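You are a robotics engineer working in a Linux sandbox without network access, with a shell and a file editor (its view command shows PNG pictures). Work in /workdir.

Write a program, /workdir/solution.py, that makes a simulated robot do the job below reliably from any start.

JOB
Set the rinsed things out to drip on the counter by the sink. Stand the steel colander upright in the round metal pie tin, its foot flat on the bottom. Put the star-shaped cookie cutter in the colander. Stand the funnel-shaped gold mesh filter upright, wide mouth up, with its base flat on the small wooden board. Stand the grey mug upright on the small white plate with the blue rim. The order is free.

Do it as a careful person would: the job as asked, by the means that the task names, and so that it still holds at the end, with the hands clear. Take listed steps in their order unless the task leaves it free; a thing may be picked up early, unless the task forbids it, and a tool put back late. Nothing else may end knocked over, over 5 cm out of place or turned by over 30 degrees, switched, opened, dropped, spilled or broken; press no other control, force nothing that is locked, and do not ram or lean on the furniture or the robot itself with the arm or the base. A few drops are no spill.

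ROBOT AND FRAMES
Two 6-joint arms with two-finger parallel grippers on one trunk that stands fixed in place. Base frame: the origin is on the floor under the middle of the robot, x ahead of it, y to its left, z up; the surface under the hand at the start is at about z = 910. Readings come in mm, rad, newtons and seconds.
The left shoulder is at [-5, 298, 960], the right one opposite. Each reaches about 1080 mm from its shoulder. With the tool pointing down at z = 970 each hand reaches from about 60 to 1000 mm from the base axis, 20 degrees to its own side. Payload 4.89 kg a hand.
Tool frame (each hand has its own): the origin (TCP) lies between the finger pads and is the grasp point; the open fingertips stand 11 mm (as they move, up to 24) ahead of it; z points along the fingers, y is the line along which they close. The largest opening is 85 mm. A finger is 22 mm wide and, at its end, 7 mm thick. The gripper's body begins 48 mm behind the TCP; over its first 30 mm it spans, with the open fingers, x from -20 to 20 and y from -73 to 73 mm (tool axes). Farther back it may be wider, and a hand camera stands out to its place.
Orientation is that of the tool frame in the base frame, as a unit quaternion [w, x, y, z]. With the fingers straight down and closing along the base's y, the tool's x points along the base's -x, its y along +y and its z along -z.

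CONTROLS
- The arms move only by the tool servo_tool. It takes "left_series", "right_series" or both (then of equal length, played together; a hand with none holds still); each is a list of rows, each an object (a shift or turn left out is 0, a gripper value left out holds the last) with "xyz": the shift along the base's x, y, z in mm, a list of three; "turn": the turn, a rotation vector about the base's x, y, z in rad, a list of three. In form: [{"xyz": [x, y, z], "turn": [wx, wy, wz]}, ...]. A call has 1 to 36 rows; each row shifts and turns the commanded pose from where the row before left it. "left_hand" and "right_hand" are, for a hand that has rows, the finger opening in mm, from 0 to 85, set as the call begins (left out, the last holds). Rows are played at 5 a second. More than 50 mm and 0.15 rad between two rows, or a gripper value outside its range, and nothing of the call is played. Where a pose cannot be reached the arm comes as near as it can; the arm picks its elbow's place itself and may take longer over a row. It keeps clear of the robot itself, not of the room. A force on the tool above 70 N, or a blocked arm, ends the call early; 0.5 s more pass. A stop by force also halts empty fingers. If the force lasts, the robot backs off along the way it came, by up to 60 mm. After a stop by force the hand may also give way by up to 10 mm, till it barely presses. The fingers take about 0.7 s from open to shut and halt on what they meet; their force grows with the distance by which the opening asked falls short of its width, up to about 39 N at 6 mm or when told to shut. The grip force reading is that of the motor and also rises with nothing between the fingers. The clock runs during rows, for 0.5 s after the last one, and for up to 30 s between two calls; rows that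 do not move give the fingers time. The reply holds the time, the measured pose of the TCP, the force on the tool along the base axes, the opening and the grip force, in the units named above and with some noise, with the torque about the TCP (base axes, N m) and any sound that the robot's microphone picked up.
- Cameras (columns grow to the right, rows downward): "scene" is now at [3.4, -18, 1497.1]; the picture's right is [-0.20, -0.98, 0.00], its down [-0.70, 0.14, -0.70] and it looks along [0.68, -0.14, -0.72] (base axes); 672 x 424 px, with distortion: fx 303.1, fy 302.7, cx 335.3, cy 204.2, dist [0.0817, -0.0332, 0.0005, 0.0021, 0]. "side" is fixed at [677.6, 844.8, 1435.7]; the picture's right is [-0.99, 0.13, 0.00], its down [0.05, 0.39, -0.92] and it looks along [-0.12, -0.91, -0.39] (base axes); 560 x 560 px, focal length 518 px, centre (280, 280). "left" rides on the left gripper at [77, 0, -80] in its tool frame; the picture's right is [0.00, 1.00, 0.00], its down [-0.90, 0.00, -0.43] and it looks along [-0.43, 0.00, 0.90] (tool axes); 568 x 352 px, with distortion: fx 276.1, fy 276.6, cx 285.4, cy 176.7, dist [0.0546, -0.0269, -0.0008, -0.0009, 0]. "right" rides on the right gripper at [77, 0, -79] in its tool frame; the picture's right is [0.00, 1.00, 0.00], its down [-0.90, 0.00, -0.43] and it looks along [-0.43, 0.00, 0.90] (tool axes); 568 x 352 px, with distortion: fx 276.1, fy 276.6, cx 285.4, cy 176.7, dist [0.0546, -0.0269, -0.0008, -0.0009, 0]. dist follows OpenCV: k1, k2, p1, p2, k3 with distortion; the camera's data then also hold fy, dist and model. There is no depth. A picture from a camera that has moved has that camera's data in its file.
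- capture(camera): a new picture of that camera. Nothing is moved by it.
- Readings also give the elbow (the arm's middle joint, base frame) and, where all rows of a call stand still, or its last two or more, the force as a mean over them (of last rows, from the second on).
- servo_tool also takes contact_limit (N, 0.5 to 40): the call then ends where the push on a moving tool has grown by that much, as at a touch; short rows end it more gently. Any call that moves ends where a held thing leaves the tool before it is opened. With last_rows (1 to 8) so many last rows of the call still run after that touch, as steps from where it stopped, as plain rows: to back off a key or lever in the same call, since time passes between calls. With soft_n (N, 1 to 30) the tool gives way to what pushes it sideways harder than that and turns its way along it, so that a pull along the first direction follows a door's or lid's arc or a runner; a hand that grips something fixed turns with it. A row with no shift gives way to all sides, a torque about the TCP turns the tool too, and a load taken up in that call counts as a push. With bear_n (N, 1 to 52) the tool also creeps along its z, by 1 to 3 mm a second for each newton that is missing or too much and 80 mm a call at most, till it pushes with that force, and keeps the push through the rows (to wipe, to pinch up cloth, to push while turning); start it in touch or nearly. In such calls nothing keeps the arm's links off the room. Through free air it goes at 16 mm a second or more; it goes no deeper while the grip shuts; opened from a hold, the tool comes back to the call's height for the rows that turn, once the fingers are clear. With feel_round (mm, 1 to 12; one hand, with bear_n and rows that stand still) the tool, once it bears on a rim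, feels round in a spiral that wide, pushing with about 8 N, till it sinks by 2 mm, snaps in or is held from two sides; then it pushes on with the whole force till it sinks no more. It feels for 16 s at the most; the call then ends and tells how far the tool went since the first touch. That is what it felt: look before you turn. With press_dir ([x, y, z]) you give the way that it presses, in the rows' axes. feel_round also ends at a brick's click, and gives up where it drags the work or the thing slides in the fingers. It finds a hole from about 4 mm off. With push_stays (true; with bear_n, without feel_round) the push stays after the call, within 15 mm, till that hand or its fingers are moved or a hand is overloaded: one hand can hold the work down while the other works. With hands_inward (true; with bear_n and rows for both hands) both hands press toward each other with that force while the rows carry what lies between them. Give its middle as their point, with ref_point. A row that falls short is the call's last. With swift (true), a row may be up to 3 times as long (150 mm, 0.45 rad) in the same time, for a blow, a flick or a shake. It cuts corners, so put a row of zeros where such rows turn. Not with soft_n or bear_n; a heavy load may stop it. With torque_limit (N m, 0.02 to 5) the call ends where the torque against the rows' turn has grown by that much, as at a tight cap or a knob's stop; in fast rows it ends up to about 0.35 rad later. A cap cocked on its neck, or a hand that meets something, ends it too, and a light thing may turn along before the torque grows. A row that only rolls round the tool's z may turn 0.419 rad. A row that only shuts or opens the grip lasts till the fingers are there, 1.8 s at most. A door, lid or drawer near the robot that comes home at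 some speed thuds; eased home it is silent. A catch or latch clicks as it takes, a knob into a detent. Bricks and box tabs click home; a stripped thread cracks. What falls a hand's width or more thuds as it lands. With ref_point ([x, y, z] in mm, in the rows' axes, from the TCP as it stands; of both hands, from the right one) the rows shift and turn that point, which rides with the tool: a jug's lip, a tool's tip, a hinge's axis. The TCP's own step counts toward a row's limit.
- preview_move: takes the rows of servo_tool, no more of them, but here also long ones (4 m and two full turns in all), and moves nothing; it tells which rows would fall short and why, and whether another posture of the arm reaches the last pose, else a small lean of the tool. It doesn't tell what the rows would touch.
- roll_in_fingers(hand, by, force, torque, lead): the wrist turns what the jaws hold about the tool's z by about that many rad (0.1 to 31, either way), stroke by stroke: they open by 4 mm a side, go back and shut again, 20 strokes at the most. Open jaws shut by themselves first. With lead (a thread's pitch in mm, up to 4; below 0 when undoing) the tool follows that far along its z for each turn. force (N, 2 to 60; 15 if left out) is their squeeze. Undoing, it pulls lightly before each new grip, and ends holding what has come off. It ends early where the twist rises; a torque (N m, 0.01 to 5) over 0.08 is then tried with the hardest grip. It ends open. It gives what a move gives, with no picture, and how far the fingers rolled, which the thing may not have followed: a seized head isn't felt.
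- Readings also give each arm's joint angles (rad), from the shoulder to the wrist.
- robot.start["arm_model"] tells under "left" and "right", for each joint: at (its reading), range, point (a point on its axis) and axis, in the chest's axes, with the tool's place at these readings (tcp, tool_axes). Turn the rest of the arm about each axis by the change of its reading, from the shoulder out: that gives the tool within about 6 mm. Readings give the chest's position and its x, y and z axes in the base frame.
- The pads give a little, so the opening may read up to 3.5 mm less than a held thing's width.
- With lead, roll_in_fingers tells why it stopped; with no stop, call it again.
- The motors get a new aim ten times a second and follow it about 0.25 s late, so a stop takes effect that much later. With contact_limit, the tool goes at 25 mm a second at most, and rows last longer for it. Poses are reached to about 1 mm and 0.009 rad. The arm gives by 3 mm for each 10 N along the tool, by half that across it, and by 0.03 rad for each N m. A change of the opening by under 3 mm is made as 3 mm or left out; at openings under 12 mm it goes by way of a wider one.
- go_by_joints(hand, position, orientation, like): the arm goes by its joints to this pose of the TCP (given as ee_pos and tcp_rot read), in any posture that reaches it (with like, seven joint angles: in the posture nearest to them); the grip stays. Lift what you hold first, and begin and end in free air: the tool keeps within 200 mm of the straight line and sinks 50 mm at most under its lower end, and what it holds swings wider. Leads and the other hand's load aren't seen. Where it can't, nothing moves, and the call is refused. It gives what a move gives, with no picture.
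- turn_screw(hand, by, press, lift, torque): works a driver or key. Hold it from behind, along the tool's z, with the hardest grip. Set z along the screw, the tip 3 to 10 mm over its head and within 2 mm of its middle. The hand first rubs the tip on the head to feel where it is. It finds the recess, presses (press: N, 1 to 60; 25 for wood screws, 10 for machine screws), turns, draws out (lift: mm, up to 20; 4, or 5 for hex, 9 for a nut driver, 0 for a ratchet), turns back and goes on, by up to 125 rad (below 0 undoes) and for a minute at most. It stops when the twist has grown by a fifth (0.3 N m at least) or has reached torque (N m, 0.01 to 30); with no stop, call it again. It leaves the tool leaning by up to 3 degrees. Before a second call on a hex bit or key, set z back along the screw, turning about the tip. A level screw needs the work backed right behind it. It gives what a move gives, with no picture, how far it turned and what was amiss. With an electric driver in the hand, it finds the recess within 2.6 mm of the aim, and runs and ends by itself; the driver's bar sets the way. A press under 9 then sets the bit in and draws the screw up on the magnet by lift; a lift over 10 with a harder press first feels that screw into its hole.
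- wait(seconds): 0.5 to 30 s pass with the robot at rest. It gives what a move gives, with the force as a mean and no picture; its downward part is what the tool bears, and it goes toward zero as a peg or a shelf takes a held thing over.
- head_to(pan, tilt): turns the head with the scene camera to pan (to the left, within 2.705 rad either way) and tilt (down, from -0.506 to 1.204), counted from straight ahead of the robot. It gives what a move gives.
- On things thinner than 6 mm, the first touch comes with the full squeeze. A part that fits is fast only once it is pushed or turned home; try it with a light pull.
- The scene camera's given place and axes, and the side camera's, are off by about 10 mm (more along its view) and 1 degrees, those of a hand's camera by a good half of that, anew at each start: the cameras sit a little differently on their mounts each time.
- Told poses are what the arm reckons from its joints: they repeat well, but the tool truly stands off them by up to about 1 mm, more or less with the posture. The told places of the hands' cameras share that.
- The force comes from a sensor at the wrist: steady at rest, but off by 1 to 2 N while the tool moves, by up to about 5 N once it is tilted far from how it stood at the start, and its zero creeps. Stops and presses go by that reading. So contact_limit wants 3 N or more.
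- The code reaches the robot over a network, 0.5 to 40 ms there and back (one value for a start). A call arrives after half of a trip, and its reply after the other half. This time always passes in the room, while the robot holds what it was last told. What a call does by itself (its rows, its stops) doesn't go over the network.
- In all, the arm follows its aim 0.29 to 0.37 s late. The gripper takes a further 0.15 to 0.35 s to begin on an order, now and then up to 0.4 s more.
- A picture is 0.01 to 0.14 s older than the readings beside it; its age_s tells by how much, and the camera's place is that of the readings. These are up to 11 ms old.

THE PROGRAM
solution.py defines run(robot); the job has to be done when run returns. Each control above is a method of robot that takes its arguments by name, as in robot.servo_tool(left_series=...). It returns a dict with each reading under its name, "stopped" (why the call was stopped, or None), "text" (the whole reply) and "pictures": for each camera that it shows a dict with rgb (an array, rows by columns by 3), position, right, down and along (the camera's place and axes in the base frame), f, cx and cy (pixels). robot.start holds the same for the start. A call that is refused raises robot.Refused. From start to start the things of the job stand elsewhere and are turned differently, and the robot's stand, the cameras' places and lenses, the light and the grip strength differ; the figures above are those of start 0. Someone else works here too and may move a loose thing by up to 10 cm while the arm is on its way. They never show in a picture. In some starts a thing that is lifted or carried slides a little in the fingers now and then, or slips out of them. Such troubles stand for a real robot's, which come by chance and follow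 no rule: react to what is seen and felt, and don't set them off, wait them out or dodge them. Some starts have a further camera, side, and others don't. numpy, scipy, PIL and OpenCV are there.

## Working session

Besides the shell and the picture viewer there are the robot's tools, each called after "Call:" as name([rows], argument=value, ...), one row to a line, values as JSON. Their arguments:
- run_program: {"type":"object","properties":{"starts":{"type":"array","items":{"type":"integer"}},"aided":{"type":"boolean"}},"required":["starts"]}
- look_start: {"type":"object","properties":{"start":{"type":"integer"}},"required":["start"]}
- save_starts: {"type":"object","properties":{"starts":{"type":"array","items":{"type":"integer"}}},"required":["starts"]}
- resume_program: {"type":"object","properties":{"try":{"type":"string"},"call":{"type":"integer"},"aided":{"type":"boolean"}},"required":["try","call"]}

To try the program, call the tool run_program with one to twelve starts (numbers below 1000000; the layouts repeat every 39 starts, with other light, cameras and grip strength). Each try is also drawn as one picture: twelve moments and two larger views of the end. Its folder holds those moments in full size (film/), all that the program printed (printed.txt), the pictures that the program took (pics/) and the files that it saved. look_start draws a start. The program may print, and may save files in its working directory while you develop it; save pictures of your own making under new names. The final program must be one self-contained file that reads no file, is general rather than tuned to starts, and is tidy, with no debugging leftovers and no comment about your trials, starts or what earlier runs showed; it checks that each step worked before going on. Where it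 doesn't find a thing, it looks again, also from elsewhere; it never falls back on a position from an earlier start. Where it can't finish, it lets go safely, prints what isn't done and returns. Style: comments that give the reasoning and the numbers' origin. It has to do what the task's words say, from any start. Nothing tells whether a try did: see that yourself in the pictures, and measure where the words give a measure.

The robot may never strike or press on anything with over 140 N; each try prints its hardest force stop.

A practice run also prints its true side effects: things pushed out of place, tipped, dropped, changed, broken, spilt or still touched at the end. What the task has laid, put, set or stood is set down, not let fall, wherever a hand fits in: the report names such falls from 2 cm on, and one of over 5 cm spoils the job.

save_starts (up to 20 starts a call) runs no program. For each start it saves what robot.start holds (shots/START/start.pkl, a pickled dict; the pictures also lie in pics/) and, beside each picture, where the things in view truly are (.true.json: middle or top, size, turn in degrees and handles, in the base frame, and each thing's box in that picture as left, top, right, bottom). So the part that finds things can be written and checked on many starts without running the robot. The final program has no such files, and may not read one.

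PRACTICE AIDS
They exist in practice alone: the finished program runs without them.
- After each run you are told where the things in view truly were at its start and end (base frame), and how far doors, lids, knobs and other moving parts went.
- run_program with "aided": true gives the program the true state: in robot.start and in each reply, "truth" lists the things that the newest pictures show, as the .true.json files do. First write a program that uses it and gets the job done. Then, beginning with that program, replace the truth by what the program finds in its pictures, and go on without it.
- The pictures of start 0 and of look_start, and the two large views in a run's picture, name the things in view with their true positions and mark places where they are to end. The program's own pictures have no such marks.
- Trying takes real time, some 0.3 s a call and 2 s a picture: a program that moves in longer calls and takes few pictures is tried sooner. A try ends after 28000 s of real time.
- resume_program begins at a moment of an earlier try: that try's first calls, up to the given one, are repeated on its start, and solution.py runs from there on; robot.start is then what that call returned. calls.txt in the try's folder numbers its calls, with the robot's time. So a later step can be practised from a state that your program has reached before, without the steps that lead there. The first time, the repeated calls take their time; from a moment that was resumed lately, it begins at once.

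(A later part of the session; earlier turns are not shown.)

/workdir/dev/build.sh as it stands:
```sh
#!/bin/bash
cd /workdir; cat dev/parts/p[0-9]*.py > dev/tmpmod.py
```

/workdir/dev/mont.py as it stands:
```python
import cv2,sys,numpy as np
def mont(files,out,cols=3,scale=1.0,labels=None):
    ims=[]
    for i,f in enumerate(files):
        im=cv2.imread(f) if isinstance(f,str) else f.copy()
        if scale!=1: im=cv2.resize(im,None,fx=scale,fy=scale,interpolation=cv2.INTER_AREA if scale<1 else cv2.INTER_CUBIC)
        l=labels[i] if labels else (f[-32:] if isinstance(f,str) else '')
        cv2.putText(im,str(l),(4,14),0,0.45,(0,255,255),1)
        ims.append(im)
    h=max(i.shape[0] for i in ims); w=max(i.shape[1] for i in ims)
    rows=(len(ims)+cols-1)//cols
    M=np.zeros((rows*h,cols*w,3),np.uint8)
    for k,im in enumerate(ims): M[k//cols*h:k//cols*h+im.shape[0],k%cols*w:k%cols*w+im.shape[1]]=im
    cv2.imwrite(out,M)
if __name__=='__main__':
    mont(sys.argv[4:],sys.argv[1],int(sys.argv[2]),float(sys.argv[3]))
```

```bash
cd /workdir; cat dev/parts/p7_eyes* dev/parts/p8_job*; cat dev/x4.py dev/rec.py dev/mk.sh dev/ed.py
```

```text
# ---------------------------------------------------------------- looking

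# Spots (kitchen frame) whose pictures, from 300 mm, cover the counter and the sink's ledge.
SURVEY = [(520, 860), (470, 540), (170, 600), (170, 200), (440, 170)]
SECOND_SURVEY = [(310, 330), (310, 30), (310, 700), (500, 340), (90, 400), (520, 760)]
WORK_AREA = (10, 600, -120, 1000)
# How far a fitted pose may stray (x, y, z, turns): a camera on its mount, as the task tells
# it, and a thing that stands on a known level.
ON_MOUNT, STANDING = (3, 3, 7, .011, .011, .011), (6, 6, 0.5, 0, 0, .15)


class Eyes:
    """Keeps the world's poses up to date from the hand cameras."""

    def __init__(self, rig, world):
        self.rig, self.world = rig, world
        self.mounts = {hand: Unknown(np.eye(4), ON_MOUNT) for hand in INWARD}
        self.pads = []       # sightings of the pads, which tie each camera to its fingers

    def snap(self, hand):
        """A new picture, with the robot's own parts masked out."""
        view = View(self.rig.picture(hand), self.mounts[hand],
                    self.rig.tool(hand), self.rig.width(hand))
        self.mask_robot(view, hand)
        return view

    def mask_robot(self, view, hand):
        fingers, mask = hand_balls(view.width), 0 * view.blocked
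        fingers = fingers[fingers[:, 0] < 40]
        view.paint_balls(mask, apply(view.tool, fingers[:, :3]), fingers[:, 3])
        for other in INWARD.keys() - {hand}:
            view.paint_balls(mask, *arm_balls(other, *self.world.arms[other])[1:])
        view.blocked = cv2.dilate(mask, np.ones((5, 5)))

    def mask(self, view, height, but=()):
        """What hides a level in a view: the robot, and the things that stand higher."""
        mask = view.blocked.copy()
        for thing in self.world.known():
            points = apply(thing.pose, thing.balls[0] * [1.06, 1.06, 1.02])
            if thing not in but and points[:, 2].max() > height + 2:
                points[:, 2] = np.maximum(points[:, 2], height)
                view.paint_hull(mask, apply(inv(view.pose), points))
        return mask

    def find_kitchen(self):
        """Place the kitchen before any arm moves, since the wall cabinet hangs at hand height."""
        views = [self.snap(hand) for hand in INWARD]
        for view, hand in zip(views, INWARD):
            fit_mount(view)
            self.pads.append(Sighting(view, Unknown(view.tool), pad_outline(view.width),
                                      0 * view.blocked))
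            self.mask_robot(view, hand)
        yaws, total = rad(np.arange(-10, 11, 2)), 0
        for view in views + [View(self.rig.picture("scene"), Unknown(np.eye(4)))]:
            chart = Chart([view], self.mask, np.eye(4), (0, 1200, -1500, 1200), 5.0)
            # The cameras disagree by up to 15 mm.
            total = total + ndimage.maximum_filter(chart.search(KITCHEN_OUTLINE, 0, yaws), (1, 7, 7))
        score, self.world.kitchen = chart.peaks(ndimage.gaussian_filter(total, (0.7, 1.5, 1.5)), 0, yaws)[0]
        self.adjust(views, (16, 12, 10, 8, 6, 5, 4))
        return views

    def adjust(self, views, reaches):
        """Fit the kitchen, the things found so far and the cameras' mounts to all pictures."""
        kitchen = Unknown(self.world.kitchen, (15, 15, 0, 0, 0, .03))
        things = {thing: Unknown(thing.pose, STANDING) for thing in self.world.known()}
        sightings = [Sighting(view, kitchen, KITCHEN_OUTLINE, self.mask(view, COUNTER))
                     for view in views]
        for thing, unknown in things.items():
            sightings += self.sightings(thing, unknown, views)
        fit(sightings + self.pads, [kitchen, *things.values(), *self.mounts.values()], reaches)
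        self.world.kitchen = kitchen.pose
        for thing, unknown in things.items():
            thing.pose = unknown.pose

    def sightings(self, thing, unknown, views, outline=None):
        outline = outline or OUTLINES[thing.name]
        top = apply(unknown.pose, outline.points)[:, 2].mean()
        but = [thing, self.world.holder(thing, unknown.pose[:3, 3])]
        return [Sighting(view, unknown, outline, self.mask(view, top, but)) for view in views]

    def search(self, thing, views, area):
        """The likeliest upright poses of a thing in an area of the kitchen: one for each level."""
        world, outline, poses = self.world, OUTLINES[thing.name], []
        yaws = YAWS.get(thing.name, [0.0])
        for holder, ground, within in world.levels(thing):
            limits = np.c_[area, within]
            limits = np.r_[limits[0].max(), limits[1].min(), limits[2].max(), limits[3].min()]
            if (limits[::2] >= limits[1::2]).any():
                continue
            chart = Chart(views, lambda view, height: self.mask(view, height, [thing, holder]),
                          world.kitchen, limits + (thing.radius + 8) * np.array([-1, 1, -1, 1]))
            allowed = world.over(limits, chart.places) & world.free_for(thing, chart.places, holder)
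            poses += chart.peaks(allowed * chart.search(outline, ground, yaws), ground, yaws, 5)
        return sorted(poses, key=lambda peak: -peak[0])[:6]

    def believe(self, thing, sightings):
        """How far over its threshold (1) the credit for a thing is."""
        score = credit(sightings) / CREDIBLE[thing.name]
        holder = self.world.holder(thing, sightings[0].what.pose[:3, 3])
        if thing.name == "cutter" and holder is not self.world.things["colander"]:
            return min(score, darkness(sightings) / 0.3)
        return score

    def find(self, thing, views, area=WORK_AREA):
        """Search an area for a thing; where it is found, it gets that pose."""
        found = []
        for _, guess in self.search(thing, views, area):
            unknown = Unknown(guess, STANDING)
            sightings = self.sightings(thing, unknown, views)
            fit(sightings, [unknown])
            found.append((self.believe(thing, sightings), unknown.pose))
        score, where = max(found, key=lambda one: one[0], default=(0, None))
        self.note("find", thing, score, where)
        if score < 1:
            return False
        thing.pose = where
        self.turn_to_handle(thing, views)
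        return True

    def turn_to_handle(self, thing, views):
        """Turn a round thing to where its handles are seen; tells whether that is plain."""
        if thing.name not in HANDLES:
            return True
        sightings = self.sightings(thing, Unknown(thing.pose), views, HANDLES[thing.name])
        for sighting in sightings:
            sighting.view.paint_hull(sighting.mask, apply(
                inv(sighting.view.pose) @ thing.pose, ring(thing.radius + 1, thing.height)))
        yaws = rad(np.arange(0, 360 if thing.name == "mug" else 180, 2))
        turns = pose(axes=yawed(yaws))
        scores = sum(trust(s) * s.view.match(s.outline, thing.pose @ turns, s.mask)[0]
                     for s in sightings) / len(HANDLES[thing.name].points)
        thing.pose = thing.pose @ turns[scores.argmax()]
        self.note("handle", thing, scores.max() - np.roll(scores, -scores.argmax())[12:-12].max(), thing.pose)
        return scores.max() > np.roll(scores, -scores.argmax())[12:-12].max() + 0.12

    def confirm(self, thing, view):
        """Whether a thing stands within 6 mm of where it is thought to; corrects its pose."""
        unknown = Unknown(thing.pose, STANDING)
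        sightings = self.sightings(thing, unknown, [view], close_outline(thing, thing.pose, view))
        if thing.name == "cutter":       # its points are too close together for a plain fit
            near = np.arange(-5, 5.1, 1)
            settle(sightings, changes(near, near, [0], [0], [0], rad(np.arange(-32, 33, 8))))
        else:
            fit(sightings, [unknown], (6, 5, 4, 3, 2.5, 2, 2))
        self.note("confirm", thing, self.believe(thing, sightings), unknown.pose)
        if self.believe(thing, sightings) < 0.7:
            return False
        thing.pose = unknown.pose
        return True

    def follow_load(self, load, view):
        """Find how the load has sagged, slid or swung in the fingers."""
        thing = load.thing
        if thing.name != "cutter":
            pinch = pose(14 * UP)                    # about the middle of the pads' hold
            unknown = Unknown(view.tool @ pinch, (2, 1, 3, .1, .1, .02))
            outline = close_outline(thing, view.tool @ load.in_hand, view)
            sightings = [Sighting(view, unknown, outline.moved(inv(pinch) @ load.in_hand), view.blocked)]
            fit(sightings, [unknown], (10, 8, 6, 5, 4, 3, 2, 2))
            score = credit(sightings) / CREDIBLE[thing.name]
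            self.note("load", thing, score, unknown.pose @ inv(pinch) @ load.in_hand)
            if score > 0.6:
                load.in_hand = inv(view.tool) @ unknown.pose @ inv(pinch) @ load.in_hand
        self.world.move(thing, view.tool @ load.in_hand)

    def around(self, thing, reach):
        x, y, _ = self.world.in_kitchen(thing.place)
        return x - reach, x + reach, y - reach, y + reach

    def look_at(self, point, distance=300, not_from=()):
        """A picture of a point, by the hand that gets the best view that is not a known one."""
        eyes = [view.pose[:3, 3] for view in not_from]
        options = {hand: plan_look(self.world, hand, point, distance, eyes) for hand in INWARD}
        hand = max(options, key=lambda hand: options[hand][0])
        if not np.isfinite(options[hand][0]):
            raise Trouble("no hand can get a view")
        self.rig.go(hand, options[hand][1])
        return self.snap(hand)

    def spots(self, places):
        return apply(self.world.kitchen, np.array([(x, y, COUNTER + 30) for x, y in places]))

    def survey(self):
        views = self.find_kitchen()
        for spot in self.spots(SURVEY):
            with contextlib.suppress(Trouble):
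                views.append(self.look_at(spot))
        self.adjust(views, (8, 6, 5, 4, 3))
        things = [self.world.things[name] for name in OUTLINES]
        for spot in [*self.spots(SECOND_SURVEY), None]:
            if all([thing.pose is not None or self.find(thing, views) for thing in things]):
                break
            if spot is not None:
                with contextlib.suppress(Trouble):
                    views.append(self.look_at(spot, not_from=views))
        self.adjust(views, (4, 3, 2.5, 2, 2))
        self.world.surveyed = True
        for thing in self.world.known():
            self.make_sure_of_handle(thing, views)

    def make_sure_of_handle(self, thing, views):
        for _ in range(2):
            if self.turn_to_handle(thing, views):
                return
            views = views + [self.look_at(thing.place + thing.height * UP, 220, views)]
        self.turn_to_handle(thing, views)

    def hunt(self, thing):
        """Look for a thing where it was last seen, then round there, then everywhere."""
        views = []
        last = [] if thing.pose is None else [thing.place + thing.height / 2 * UP] * 2
        for spot in [*last, *self.spots(SURVEY + SECOND_SURVEY)]:
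            with contextlib.suppress(Trouble):
                views.append(self.look_at(spot, not_from=views))
                area = self.around(thing, 160) if len(views) <= len(last) else WORK_AREA
                if self.find(thing, views, area):
                    return self.make_sure_of_handle(thing, views)
        raise Trouble(f"the {thing.name} is nowhere to be seen")

    def note(self, *what):
        pass


# ---------------------------------------------------------------- the job

# How far the middle of a thing may be from that of its holder: the flat bottom's radius less
# the foot's.  The cutter only has to be inside the bowl.
LEEWAY = {"colander": 9.0, "mug": 13.0, "filter": 38.0, "cutter": 60.0}
ROUNDS = 6


class Job:
    def __init__(self, robot):
        self.world = World()
        self.rig = Rig(robot, self.world)
        self.eyes = Eyes(self.rig, self.world)
        self.stale = set()   # things that may not be where they were last seen

    def in_place(self, thing, target):
        if thing.pose is None or target.pose is None:
            return False
        offset = thing.place - seat(target)[0]
        return np.linalg.norm(offset[:2]) < LEEWAY[thing.name] and abs(offset[2]) < 5

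    def expect(self, thing, view):
        if not self.eyes.confirm(thing, view):
            raise Trouble(f"the {thing.name} is not seen where it should be")

    def take(self, hand, grip, thing):
        """Go round the wall with open fingers, looking on the way, and shut them."""
        rig = self.rig
        rig.go(hand, backed(thing.pose @ grip.tool, grip.way_in), grip.opening)
        try:
            for back in (grip.way_in, 0):
                for _ in range(2):
                    goal = backed(thing.pose @ grip.tool, back)
                    if apart(rig.tool(hand), goal)[0] > 3 and rig.glide(hand, goal, contact_limit=TOUCH):
                        raise Trouble(f"the fingers met something on their way to the {thing.name}")
                    if _ == 0:
                        self.expect(thing, self.eyes.snap(hand))
        except Trouble:
            self.let_go(hand, grip)
            raise
        rig.open_to(hand, 0)
        return Load(thing, inv(grip.tool))

    def look_with(self, hand, load):
        """A picture, from which the pose of the load in the fingers is brought up to date."""
        if not self.rig.holds(hand):
            raise Trouble(f"the {load.thing.name} is not in the fingers")
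        view = self.eyes.snap(hand)
        self.eyes.follow_load(load, view)
        return view

    def lift(self, hand, load):
        """Raise the load till it hangs free and upright; it may sag in the pinch."""
        stance = load.thing.stance + [0, 0, LIFT, 0]
        for _ in range(3):
            self.rig.glide(hand, load.tool_at(stance))
            self.look_with(hand, load)
            if lean(load.thing.pose) < rad(3) and load.thing.place[2] > stance[2] - 5:
                return
        raise Trouble(f"the {load.thing.name} does not come up level")

    def carry(self, hand, load, path):
        try:
            for leg in zip(path, path[1:]):
                load.trail.append(leg[0])
                self.rig.travel(hand, leg, load.tool_at, STEADY)
        finally:
            self.world.move(load.thing, self.rig.tool(hand) @ load.in_hand)

    def lower(self, hand, load, foot):
        """Bring the load upright over this place and down till it touches; tells how high."""
        rig, now = self.rig, load.thing.stance
        for height, pace in ((now[2], SLOW), (foot[2] + 5, SLOW), (foot[2] - 12, CREEP)):
            goal = load.tool_at(np.r_[foot[:2], height, now[3]])
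            if rig.glide(hand, goal, pace, contact_limit=TOUCH):
                break
        self.world.move(load.thing, rig.tool(hand) @ load.in_hand)
        return load.thing.place[2] - foot[2]

    def set_on(self, hand, grip, load, target):
        """Carry the load over the target and lower it till it stands there, still held."""
        thing = load.thing
        for _ in range(4):
            path = plan_delivery(self.world, hand, load, grip, target, thing.stance)
            self.carry(hand, load, path)
            view = self.look_with(hand, load)
            if not self.eyes.confirm(target, view):
                if not self.eyes.find(target, [view], self.eyes.around(target, 130)):
                    raise Trouble(f"the {target.name} is not seen where it should be")
                continue
            height = self.lower(hand, load, seat(target)[0])
            view = self.look_with(hand, load)
            self.eyes.note("touch", thing, height, thing.pose)
            # From inside the colander its rim is out of sight, but it cannot have left then.
            if (abs(height) < 6 and (target.name == "colander" or self.eyes.confirm(target, view))
                    and self.in_place(thing, target)):
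                return
            self.rig.glide(hand, load.tool_at(np.r_[thing.place[:2], path[-1, 2], thing.stance[3]]))
            self.look_with(hand, load)
        raise Trouble(f"the {thing.name} does not come to stand on the {target.name}")

    def let_go(self, hand, grip):
        """Open, and draw the fingers out the way they came."""
        self.rig.open_to(hand, grip.opening)
        self.rig.glide(hand, backed(self.rig.tool(hand), grip.way_in), contact_limit=2 * TOUCH)

    def put_back(self, hand, load, origin):
        """Feel back along the way that the load came, and set it down where it stood."""
        with contextlib.suppress(Trouble):
            self.rig.travel(hand, [load.thing.stance, *load.trail[::-1]], load.tool_at, SLOW,
                            contact_limit=TOUCH)
        if self.rig.holds(hand):
            self.look_with(hand, load)
            self.lower(hand, load, np.r_[load.thing.place[:2], origin[2]])

    def move(self, thing, target):
        world = self.world
        hand, grip = plan_job(world, thing, target)
        origin = thing.stance
        load = self.take(hand, grip, thing)
        try:
            self.look_with(hand, load)
            self.lift(hand, load)
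            self.set_on(hand, grip, load, target)
        except Trouble:
            if self.rig.holds(hand):
                self.put_back(hand, load, origin)
            raise
        finally:
            self.let_go(hand, grip)
        world.move(thing, pose(np.r_[thing.place[:2], seat(target)[0][2]], yawed(thing.stance[3])))
        self.expect(thing, self.eyes.snap(hand))

    def work(self):
        """Move what is not in place; after any trouble, look anew and try again."""
        self.eyes.survey()
        things = self.world.things
        self.stale = {thing for thing in things.values() if thing.pose is None}
        for _ in range(ROUNDS):
            for name, goal in GOALS.items():
                thing, target = things[name], things[goal]
                try:
                    for unsure in (target, thing):
                        if unsure in self.stale:
                            self.eyes.hunt(unsure)
                            self.stale.remove(unsure)
                    if not self.in_place(thing, target):
                        self.move(thing, target)
                except Trouble as trouble:
                    print(f"{name}: {trouble}")
                    self.stale |= {thing, target}
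            if not self.left_to_do():
                return

    def left_to_do(self):
        things = self.world.things
        return [name for name, goal in GOALS.items()
                if things[name] in self.stale or not self.in_place(things[name], things[goal])]


def run(robot):
    job = Job(robot)
    try:
        job.work()
    except (Trouble, robot.Refused) as trouble:
        print("stopped:", trouble)
    for hand in INWARD:
        with contextlib.suppress(Trouble, robot.Refused):
            job.rig.swing(hand, PARKED)
    for name in job.left_to_do():
        print(f"not done: the {name} is not known to be on the {GOALS[name]}")
ROUNDS=2
NAME={'colander':'colander','pie tin':'pie tin','star cookie cutter':'cutter','mesh filter cone':'filter','small board':'board','grey mug':'mug','side plate':'plate'}
_run=run
def run(robot):
    r=Rec(robot); notes=[]; lines=[]
    def note(self,kind,thing,score,T):
        t={NAME.get(n):v for n,v in r.truth.items()}.get(thing.name); s=f'#{len(r.log)} p{len(r.shots)-1} {kind} {thing.name} {score:.2f}'
        if T is not None:
            s+=f' at {np.round(T[:3,3],1).tolist()} yaw {np.degrees(heading(T)):.0f} lean {np.degrees(lean(T)):.1f}'
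            if t:
                c=apply(T,np.array([[{'mug':18.7,'cutter':0}.get(thing.name,0),0,t['size'][2]/2]]))[0]
                s+=f" err {np.round(c-t['centre'],1).tolist()} true yaw {t['yaw']:.0f} tilt {t['tilt']}"
        lines.append(s); notes.append((kind,thing.name,score,T,len(r.shots)-1,len(r.log),{n:x.pose for n,x in self.world.things.items()},{h:m.pose for h,m in self.mounts.items()},self.world.kitchen))
    Eyes.note=note
    play=Rig.play
    def play2(self,hand,tools,**o):
        st=play(self,hand,tools,**o); R=self.reply
        lines.append(f"#{len(r.log)} t{R['t']} {hand[0]} n{len(tools)} {o if o else ''} -> {R[hand+'_ee_pos']} F{R[hand+'_contact_force']} w{R[hand+'_width']} {st or ''} {R.get('sound') or ''}"); return st
    Rig.play=play2
    try: _run(r)
    finally:
        r.save(); pickle.dump(notes,open('notes.pkl','wb')); open('trace.txt','w').write('\n'.join(lines)+'\n')


# ======== development only
import pickle, time
class Rec:
    def __init__(s,r): s.r=r; s.start=r.start; s.Refused=r.Refused; s.shots=[]; s.log=[]; s.truth={}; s.see(r.start)
    def see(s,o):
        for t in (o.get('truth') or []): s.truth[t['name']]=t
    def __getattr__(s,n):
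        f=getattr(s.r,n)
        def g(**k):
            o=f(**k); s.last=o; s.see(o)
            s.log.append((n,{a:b for a,b in k.items()},{a:b for a,b in o.items() if a not in('pictures',)}))
            if n=='capture':
                p=dict(o['pictures'][k['camera']]); p['cam']=k['camera']; p['reply']={a:b for a,b in o.items() if a!='pictures'}; p['call']=len(s.log); s.shots.append(p)
            return o
        return g
    def save(s): pickle.dump((s.shots,s.log),open('rec.pkl','wb'))
#!/bin/bash
cd /workdir; bash dev/build.sh; cat dev/tmpmod.py dev/rec.py dev/x4.py > solution.py; python -c "import solution"
def sub(f,a,b,n=1):
    f='/workdir/dev/parts/'+f+'.py'; s=open(f).read(); assert a in s,(f,a); open(f,'w').write(s.replace(a,b) if n==0 else s.replace(a,b,n))
def cut(f,a,b,new):
    f='/workdir/dev/parts/'+f+'.py'; s=open(f).read(); i=s.index(a); j=s.index(b,i+1) if b else len(s); open(f,'w').write(s[:i]+new+s[j:])
```

View /workdir/runs/010_start4/film.png

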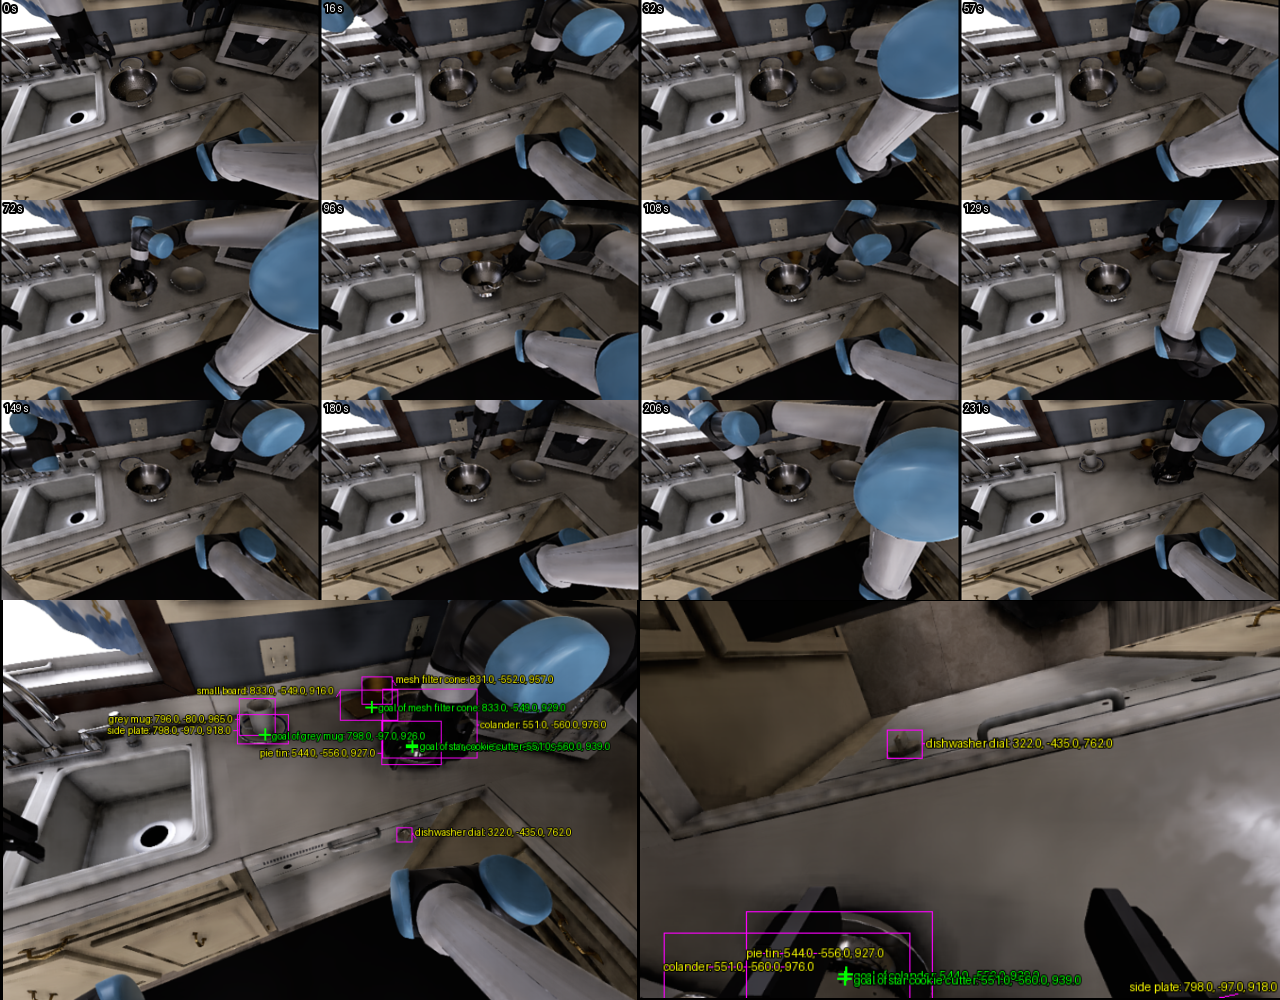

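```bash
cd /workdir; cat dev/common.py dev/t_plan.py dev/tr.sh dev/show.py dev/t_slide.py; cat runs/010_start4/printed.txt | head -40
```

```text
from vis import *
from base import quat_to_R
import tmpmod as M, time, os
np.set_printoptions(precision=1,suppress=True,linewidth=200)
NAME={'colander':'colander','pie tin':'pie tin','star cookie cutter':'cutter','mesh filter cone':'filter','small board':'board','grey mug':'mug','side plate':'plate'}
def true_pose(t):
    c=np.array(t['centre'],float); y=np.radians(t['yaw']); n=NAME[t['name']]
    if n=='mug':
        h=np.array(t['handles'][0])-c; y=np.arctan2(h[1],h[0]); c=c-18.7*M.level(y)
    if n=='cutter': c=c-2.9*M.level(y)
    c[2]=t['foot_top_z'][0]
    return M.pose(c,M.yawed(y))
def start_truth(s):
    T={}
    for f in glob.glob(f'/workdir/shots/{s}/pics/*.true.json'):
        for t in json.load(open(f))['things']:
            if t['name'] in NAME: T[NAME[t['name']]]=true_pose(t)
    return T
def start_views(s):
    st=pickle.load(open(f'/workdir/shots/{s}/start.pkl','rb')); V=[]
    cache=f'/workdir/dev/cache/m{s}.pkl'; C=pickle.load(open(cache,'rb')) if os.path.exists(cache) else {}
    for h in ('left','right'):
        m=M.Unknown(np.eye(4),(3,3,7,.011,.011,.011))
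        v=M.View(st['pictures'][h],m,M.pose(st[h+'_ee_pos'],quat_to_R(st[h+'_tcp_rot'])),st[h+'_width'])
        if h in C: m.pose=C[h]
        else: M.fit_mount(v); C[h]=m.pose
        b=M.hand_balls(v.width); b=b[b[:,0]<40]; v.paint_balls(v.blocked,M.apply(v.tool,b[:,:3]),b[:,3]); v.blocked=cv2.dilate(v.blocked,np.ones((9,9)))
        v.rgb=st['pictures'][h]['rgb']; V.append(v)
    os.makedirs('/workdir/dev/cache',exist_ok=True); pickle.dump(C,open(cache,'wb'))
    return V
def draw(im,v,o,T,s=1,col=(0,255,0),mask=None):
    px=v.trace(o,T)[0]
    if mask is not None: px=px[v.open_at(px,mask)]
    for u in px: cv2.circle(im,(int((u[0]+.5)*s),int((u[1]+.5)*s)),0 if s<2 else 1,col,-1)
OFF=pickle.load(open('/workdir/dev/off.pkl','rb'))
def world(s):
    w=M.World(); w.kitchen=M.pose(np.r_[OFF[s]+[322,-604],0])
    for n,T in start_truth(s).items(): w.things[n].pose=T
    w.surveyed=True; w.arms={h:(M.PARKED,85.) for h in M.INWARD}
    w.kitchen=M.pose(np.r_[OFF[s]+[322,-604],0])
    return w
def why(w,hand,tool,width):
    q=M.joints_for(hand,tool); _,c,r=M.arm_balls(hand,q,width); out=[]
    for i,(f,h,rd) in enumerate(M.FURNITURE+M.WORKTOPS):
        g=M.box_gap(w.kitchen@f,h,rd,c)-r; out.append((g.min(),f'F{i}',g.argmin()))
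    for n,t in w.things.items():
        g=(t.gap(c)-r)[M.PADS:]; out.append((g.min(),n,g.argmin()+M.PADS))
    return ' '.join(f'{n}:b{b}:{g:.0f}' for g,n,b in sorted(out)[:3])
def load_rec(d):
    S,L=pickle.load(open(f'/workdir/runs/{d}/rec.pkl','rb')); s=int(d.split('start')[1])
    cur=dict(pickle.load(open(f'/workdir/shots/{s%39}/start.pkl','rb'))) if s<40 else {}
    k=0
    for i,(n,a,o) in enumerate(L):
        if 'left_ee_pos' in o: cur=o
        while k<len(S) and S[k]['call']==i+1:
            p=S[k]; k+=1; p['state']=p.get('state',cur); p['truth']={NAME[t['name']]:t for t in (p['reply'].get('truth') or []) if t['name'] in NAME}
            if p['cam'] in M.INWARD: h=p['cam']; p['tool']=M.pose(p['state'][h+'_ee_pos'],quat_to_R(p['state'][h+'_tcp_rot'])); p['width']=min(p['state'][h+'_width'],85.)
    return S,L
SURV=sorted([os.path.basename(d) for d in glob.glob('/workdir/runs/00[67]_*')],key=lambda d:int(d.split('start')[1]))
from common import *
if __name__=='__main__':
  for s in eval(sys.argv[1]):
    if s==3: continue
    w=world(s); out=[]; t0=time.time()
    for a,b in M.GOALS.items():
        th,tg=w.things[a],w.things[b]; t1=time.time()
        try:
            hand,g=M.plan_job(w,th,tg); T=th.pose@g.tool
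            for o in M.INWARD:
                if o!=hand: w.arms[o]=(M.PARKED,85.)
            p1=M.plan_swing(w,hand,M.joints_for(hand,M.backed(T,g.way_in)),g.opening)
            ld=M.Load(th,M.inv(g.tool)); st,v=M.ways_to_set(w,hand,ld,g,tg); hv=st[v.argmax()]
            p2=M.plan_carry(w,hand,ld,g.closed,th.stance+[0,0,20,0],hv)
            w.move(th,M.pose(M.seat(tg)[0],M.yawed(hv[3]))); w.arms[hand]=(M.joints_for(hand,M.backed(th.pose@g.tool,g.way_in)),g.opening)
            out.append(f"{a[:3]} {hand[0]} t{180-np.degrees(M.lean(T)):.0f} s{len(p1)-1} z{[int(z-910) for z in p2[:,2]]} y{np.degrees(hv[3]-p2[0,3]):.0f} {time.time()-t1:.0f}s")
        except M.Trouble as x: out.append(f'{a[:3]} NONE {x}')
    print(s,' | '.join(out),flush=True)
#!/bin/bash
# tr.sh run from_call to_call
awk -v a=$2 -v b=$3 '{n=substr($1,2)+0; if(n>=a&&n<=b)print}' /workdir/runs/$1/trace.txt | sed -E "s/\{'(left|right)_hand': [0-9.]+\}//; s/\{'contact_limit': ([0-9.]+)\}/c\1/; s/stopped in row ([0-9]+).*changed.*/TOUCH r\1/; s/, / /g; s/ lean 0.0//; s/ tilt 0//; s/  +/ /g" | grep -v -E "w8[45]" | cut -c1-${4:-200}
from common import *
from mont import mont
def tpose(t):
    T=true_pose(t); return T
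def views(d):
    S,L=load_rec(d); N=pickle.load(open(f'/workdir/runs/{d}/notes.pkl','rb')); mounts={h:M.Unknown(T,M.ON_MOUNT) for h,T in N[-1][7].items()}
    return S,L,N,mounts
def view(p,mounts):
    v=M.View(p,mounts[p['cam']],p['tool'],p['width']); v.rgb=p['rgb']; return v
if __name__=='__main__':
    d=sys.argv[1]; S,L,N,mounts=views(d); ims=[]; sc=float(sys.argv[3]) if len(sys.argv)>3 else 1; over=(sys.argv[4] if len(sys.argv)>4 else 'te')
    for k in eval(sys.argv[2]):
        p=S[k]; v=view(p,mounts); g=np.clip((p['rgb']/np.percentile(p['rgb'],98))**0.7*235,0,255).astype(np.uint8)
        im=cv2.resize(g,None,fx=sc,fy=sc,interpolation=cv2.INTER_CUBIC)
        if 't' in over:
            for n,t in p['truth'].items(): draw(im,v,M.OUTLINES[n],tpose(t),sc,(0,255,0))
        if 'e' in over:
            for kind,n,score,T,shot,*_ in N:
                if shot==k and T is not None: draw(im,v,M.OUTLINES[n],T,sc,(255,0,0))
        cv2.putText(im,str(k),(4,16),0,.6,(255,255,0),2); ims.append(im[...,::-1].copy())
    mont(ims,'/workdir/dev/m1.png',2 if sc>1 or len(ims)<5 else 3,1)
from show import *
from scipy.spatial.transform import Rotation as Rot
for d in sorted(glob.glob('/workdir/runs/'+sys.argv[1]),key=lambda d:int(d.split('start')[1])):
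    d=os.path.basename(d); S,L=load_rec(d); cur={}
    for i,(n,a,o) in enumerate(L):
        if n!='capture':
            st=o; 
            for h in M.INWARD:
                if h+'_hand' in a and a[h+'_hand']>1: cur.pop(h,None)
                if a.get(h+'_hand')==0: cur[h]=None
            if o['stopped'] and 'changed by as much' not in o['stopped']: print('  ',d,i+1,o['stopped'][:200])
            continue
        h=a['camera']
        if h not in cur: continue
        T=M.pose(st[h+'_ee_pos'],quat_to_R(st[h+'_tcp_rot'])); tr={NAME[t['name']]:t for t in o['truth'] if t['name'] in NAME and NAME[t['name']] in M.GOALS}
        if not tr: continue
        if cur[h] is None:
            w=st[h+'_width']; nm='cutter' if w>30 else min((k for k in tr if k!='cutter'),key=lambda k:np.linalg.norm(np.array(tr[k]['centre'])-T[:3,3]))
            cur[h]=(nm,M.apply(M.inv(T),np.array([tr[nm]['centre']]))[0],w,tr[nm]['yaw']); continue
        nm,c0,w0,_=cur[h]
        if nm not in tr: print('  ',d,i+1,nm,'out of view'); continue
        t=tr[nm]; c=M.apply(M.inv(T),np.array([t['centre']]))[0]
        if np.linalg.norm(c-c0)>3.5: print(d,f'#{i+1}',nm,'tool-frame shift',c-c0,'world',T[:3,:3]@(c-c0),'tilt',t['tilt'],'foot',t['foot_top_z'][0],'w',w0,'->',st[h+'_width'],'F',st[h+'_finger_force'],'tq',np.round(st[h+'_wrist_torque'],2).tolist())
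colander: the pie tin is not seen where it should be
cutter: the cutter is not seen where it should be
not done: the cutter is not known to be on the colander
```

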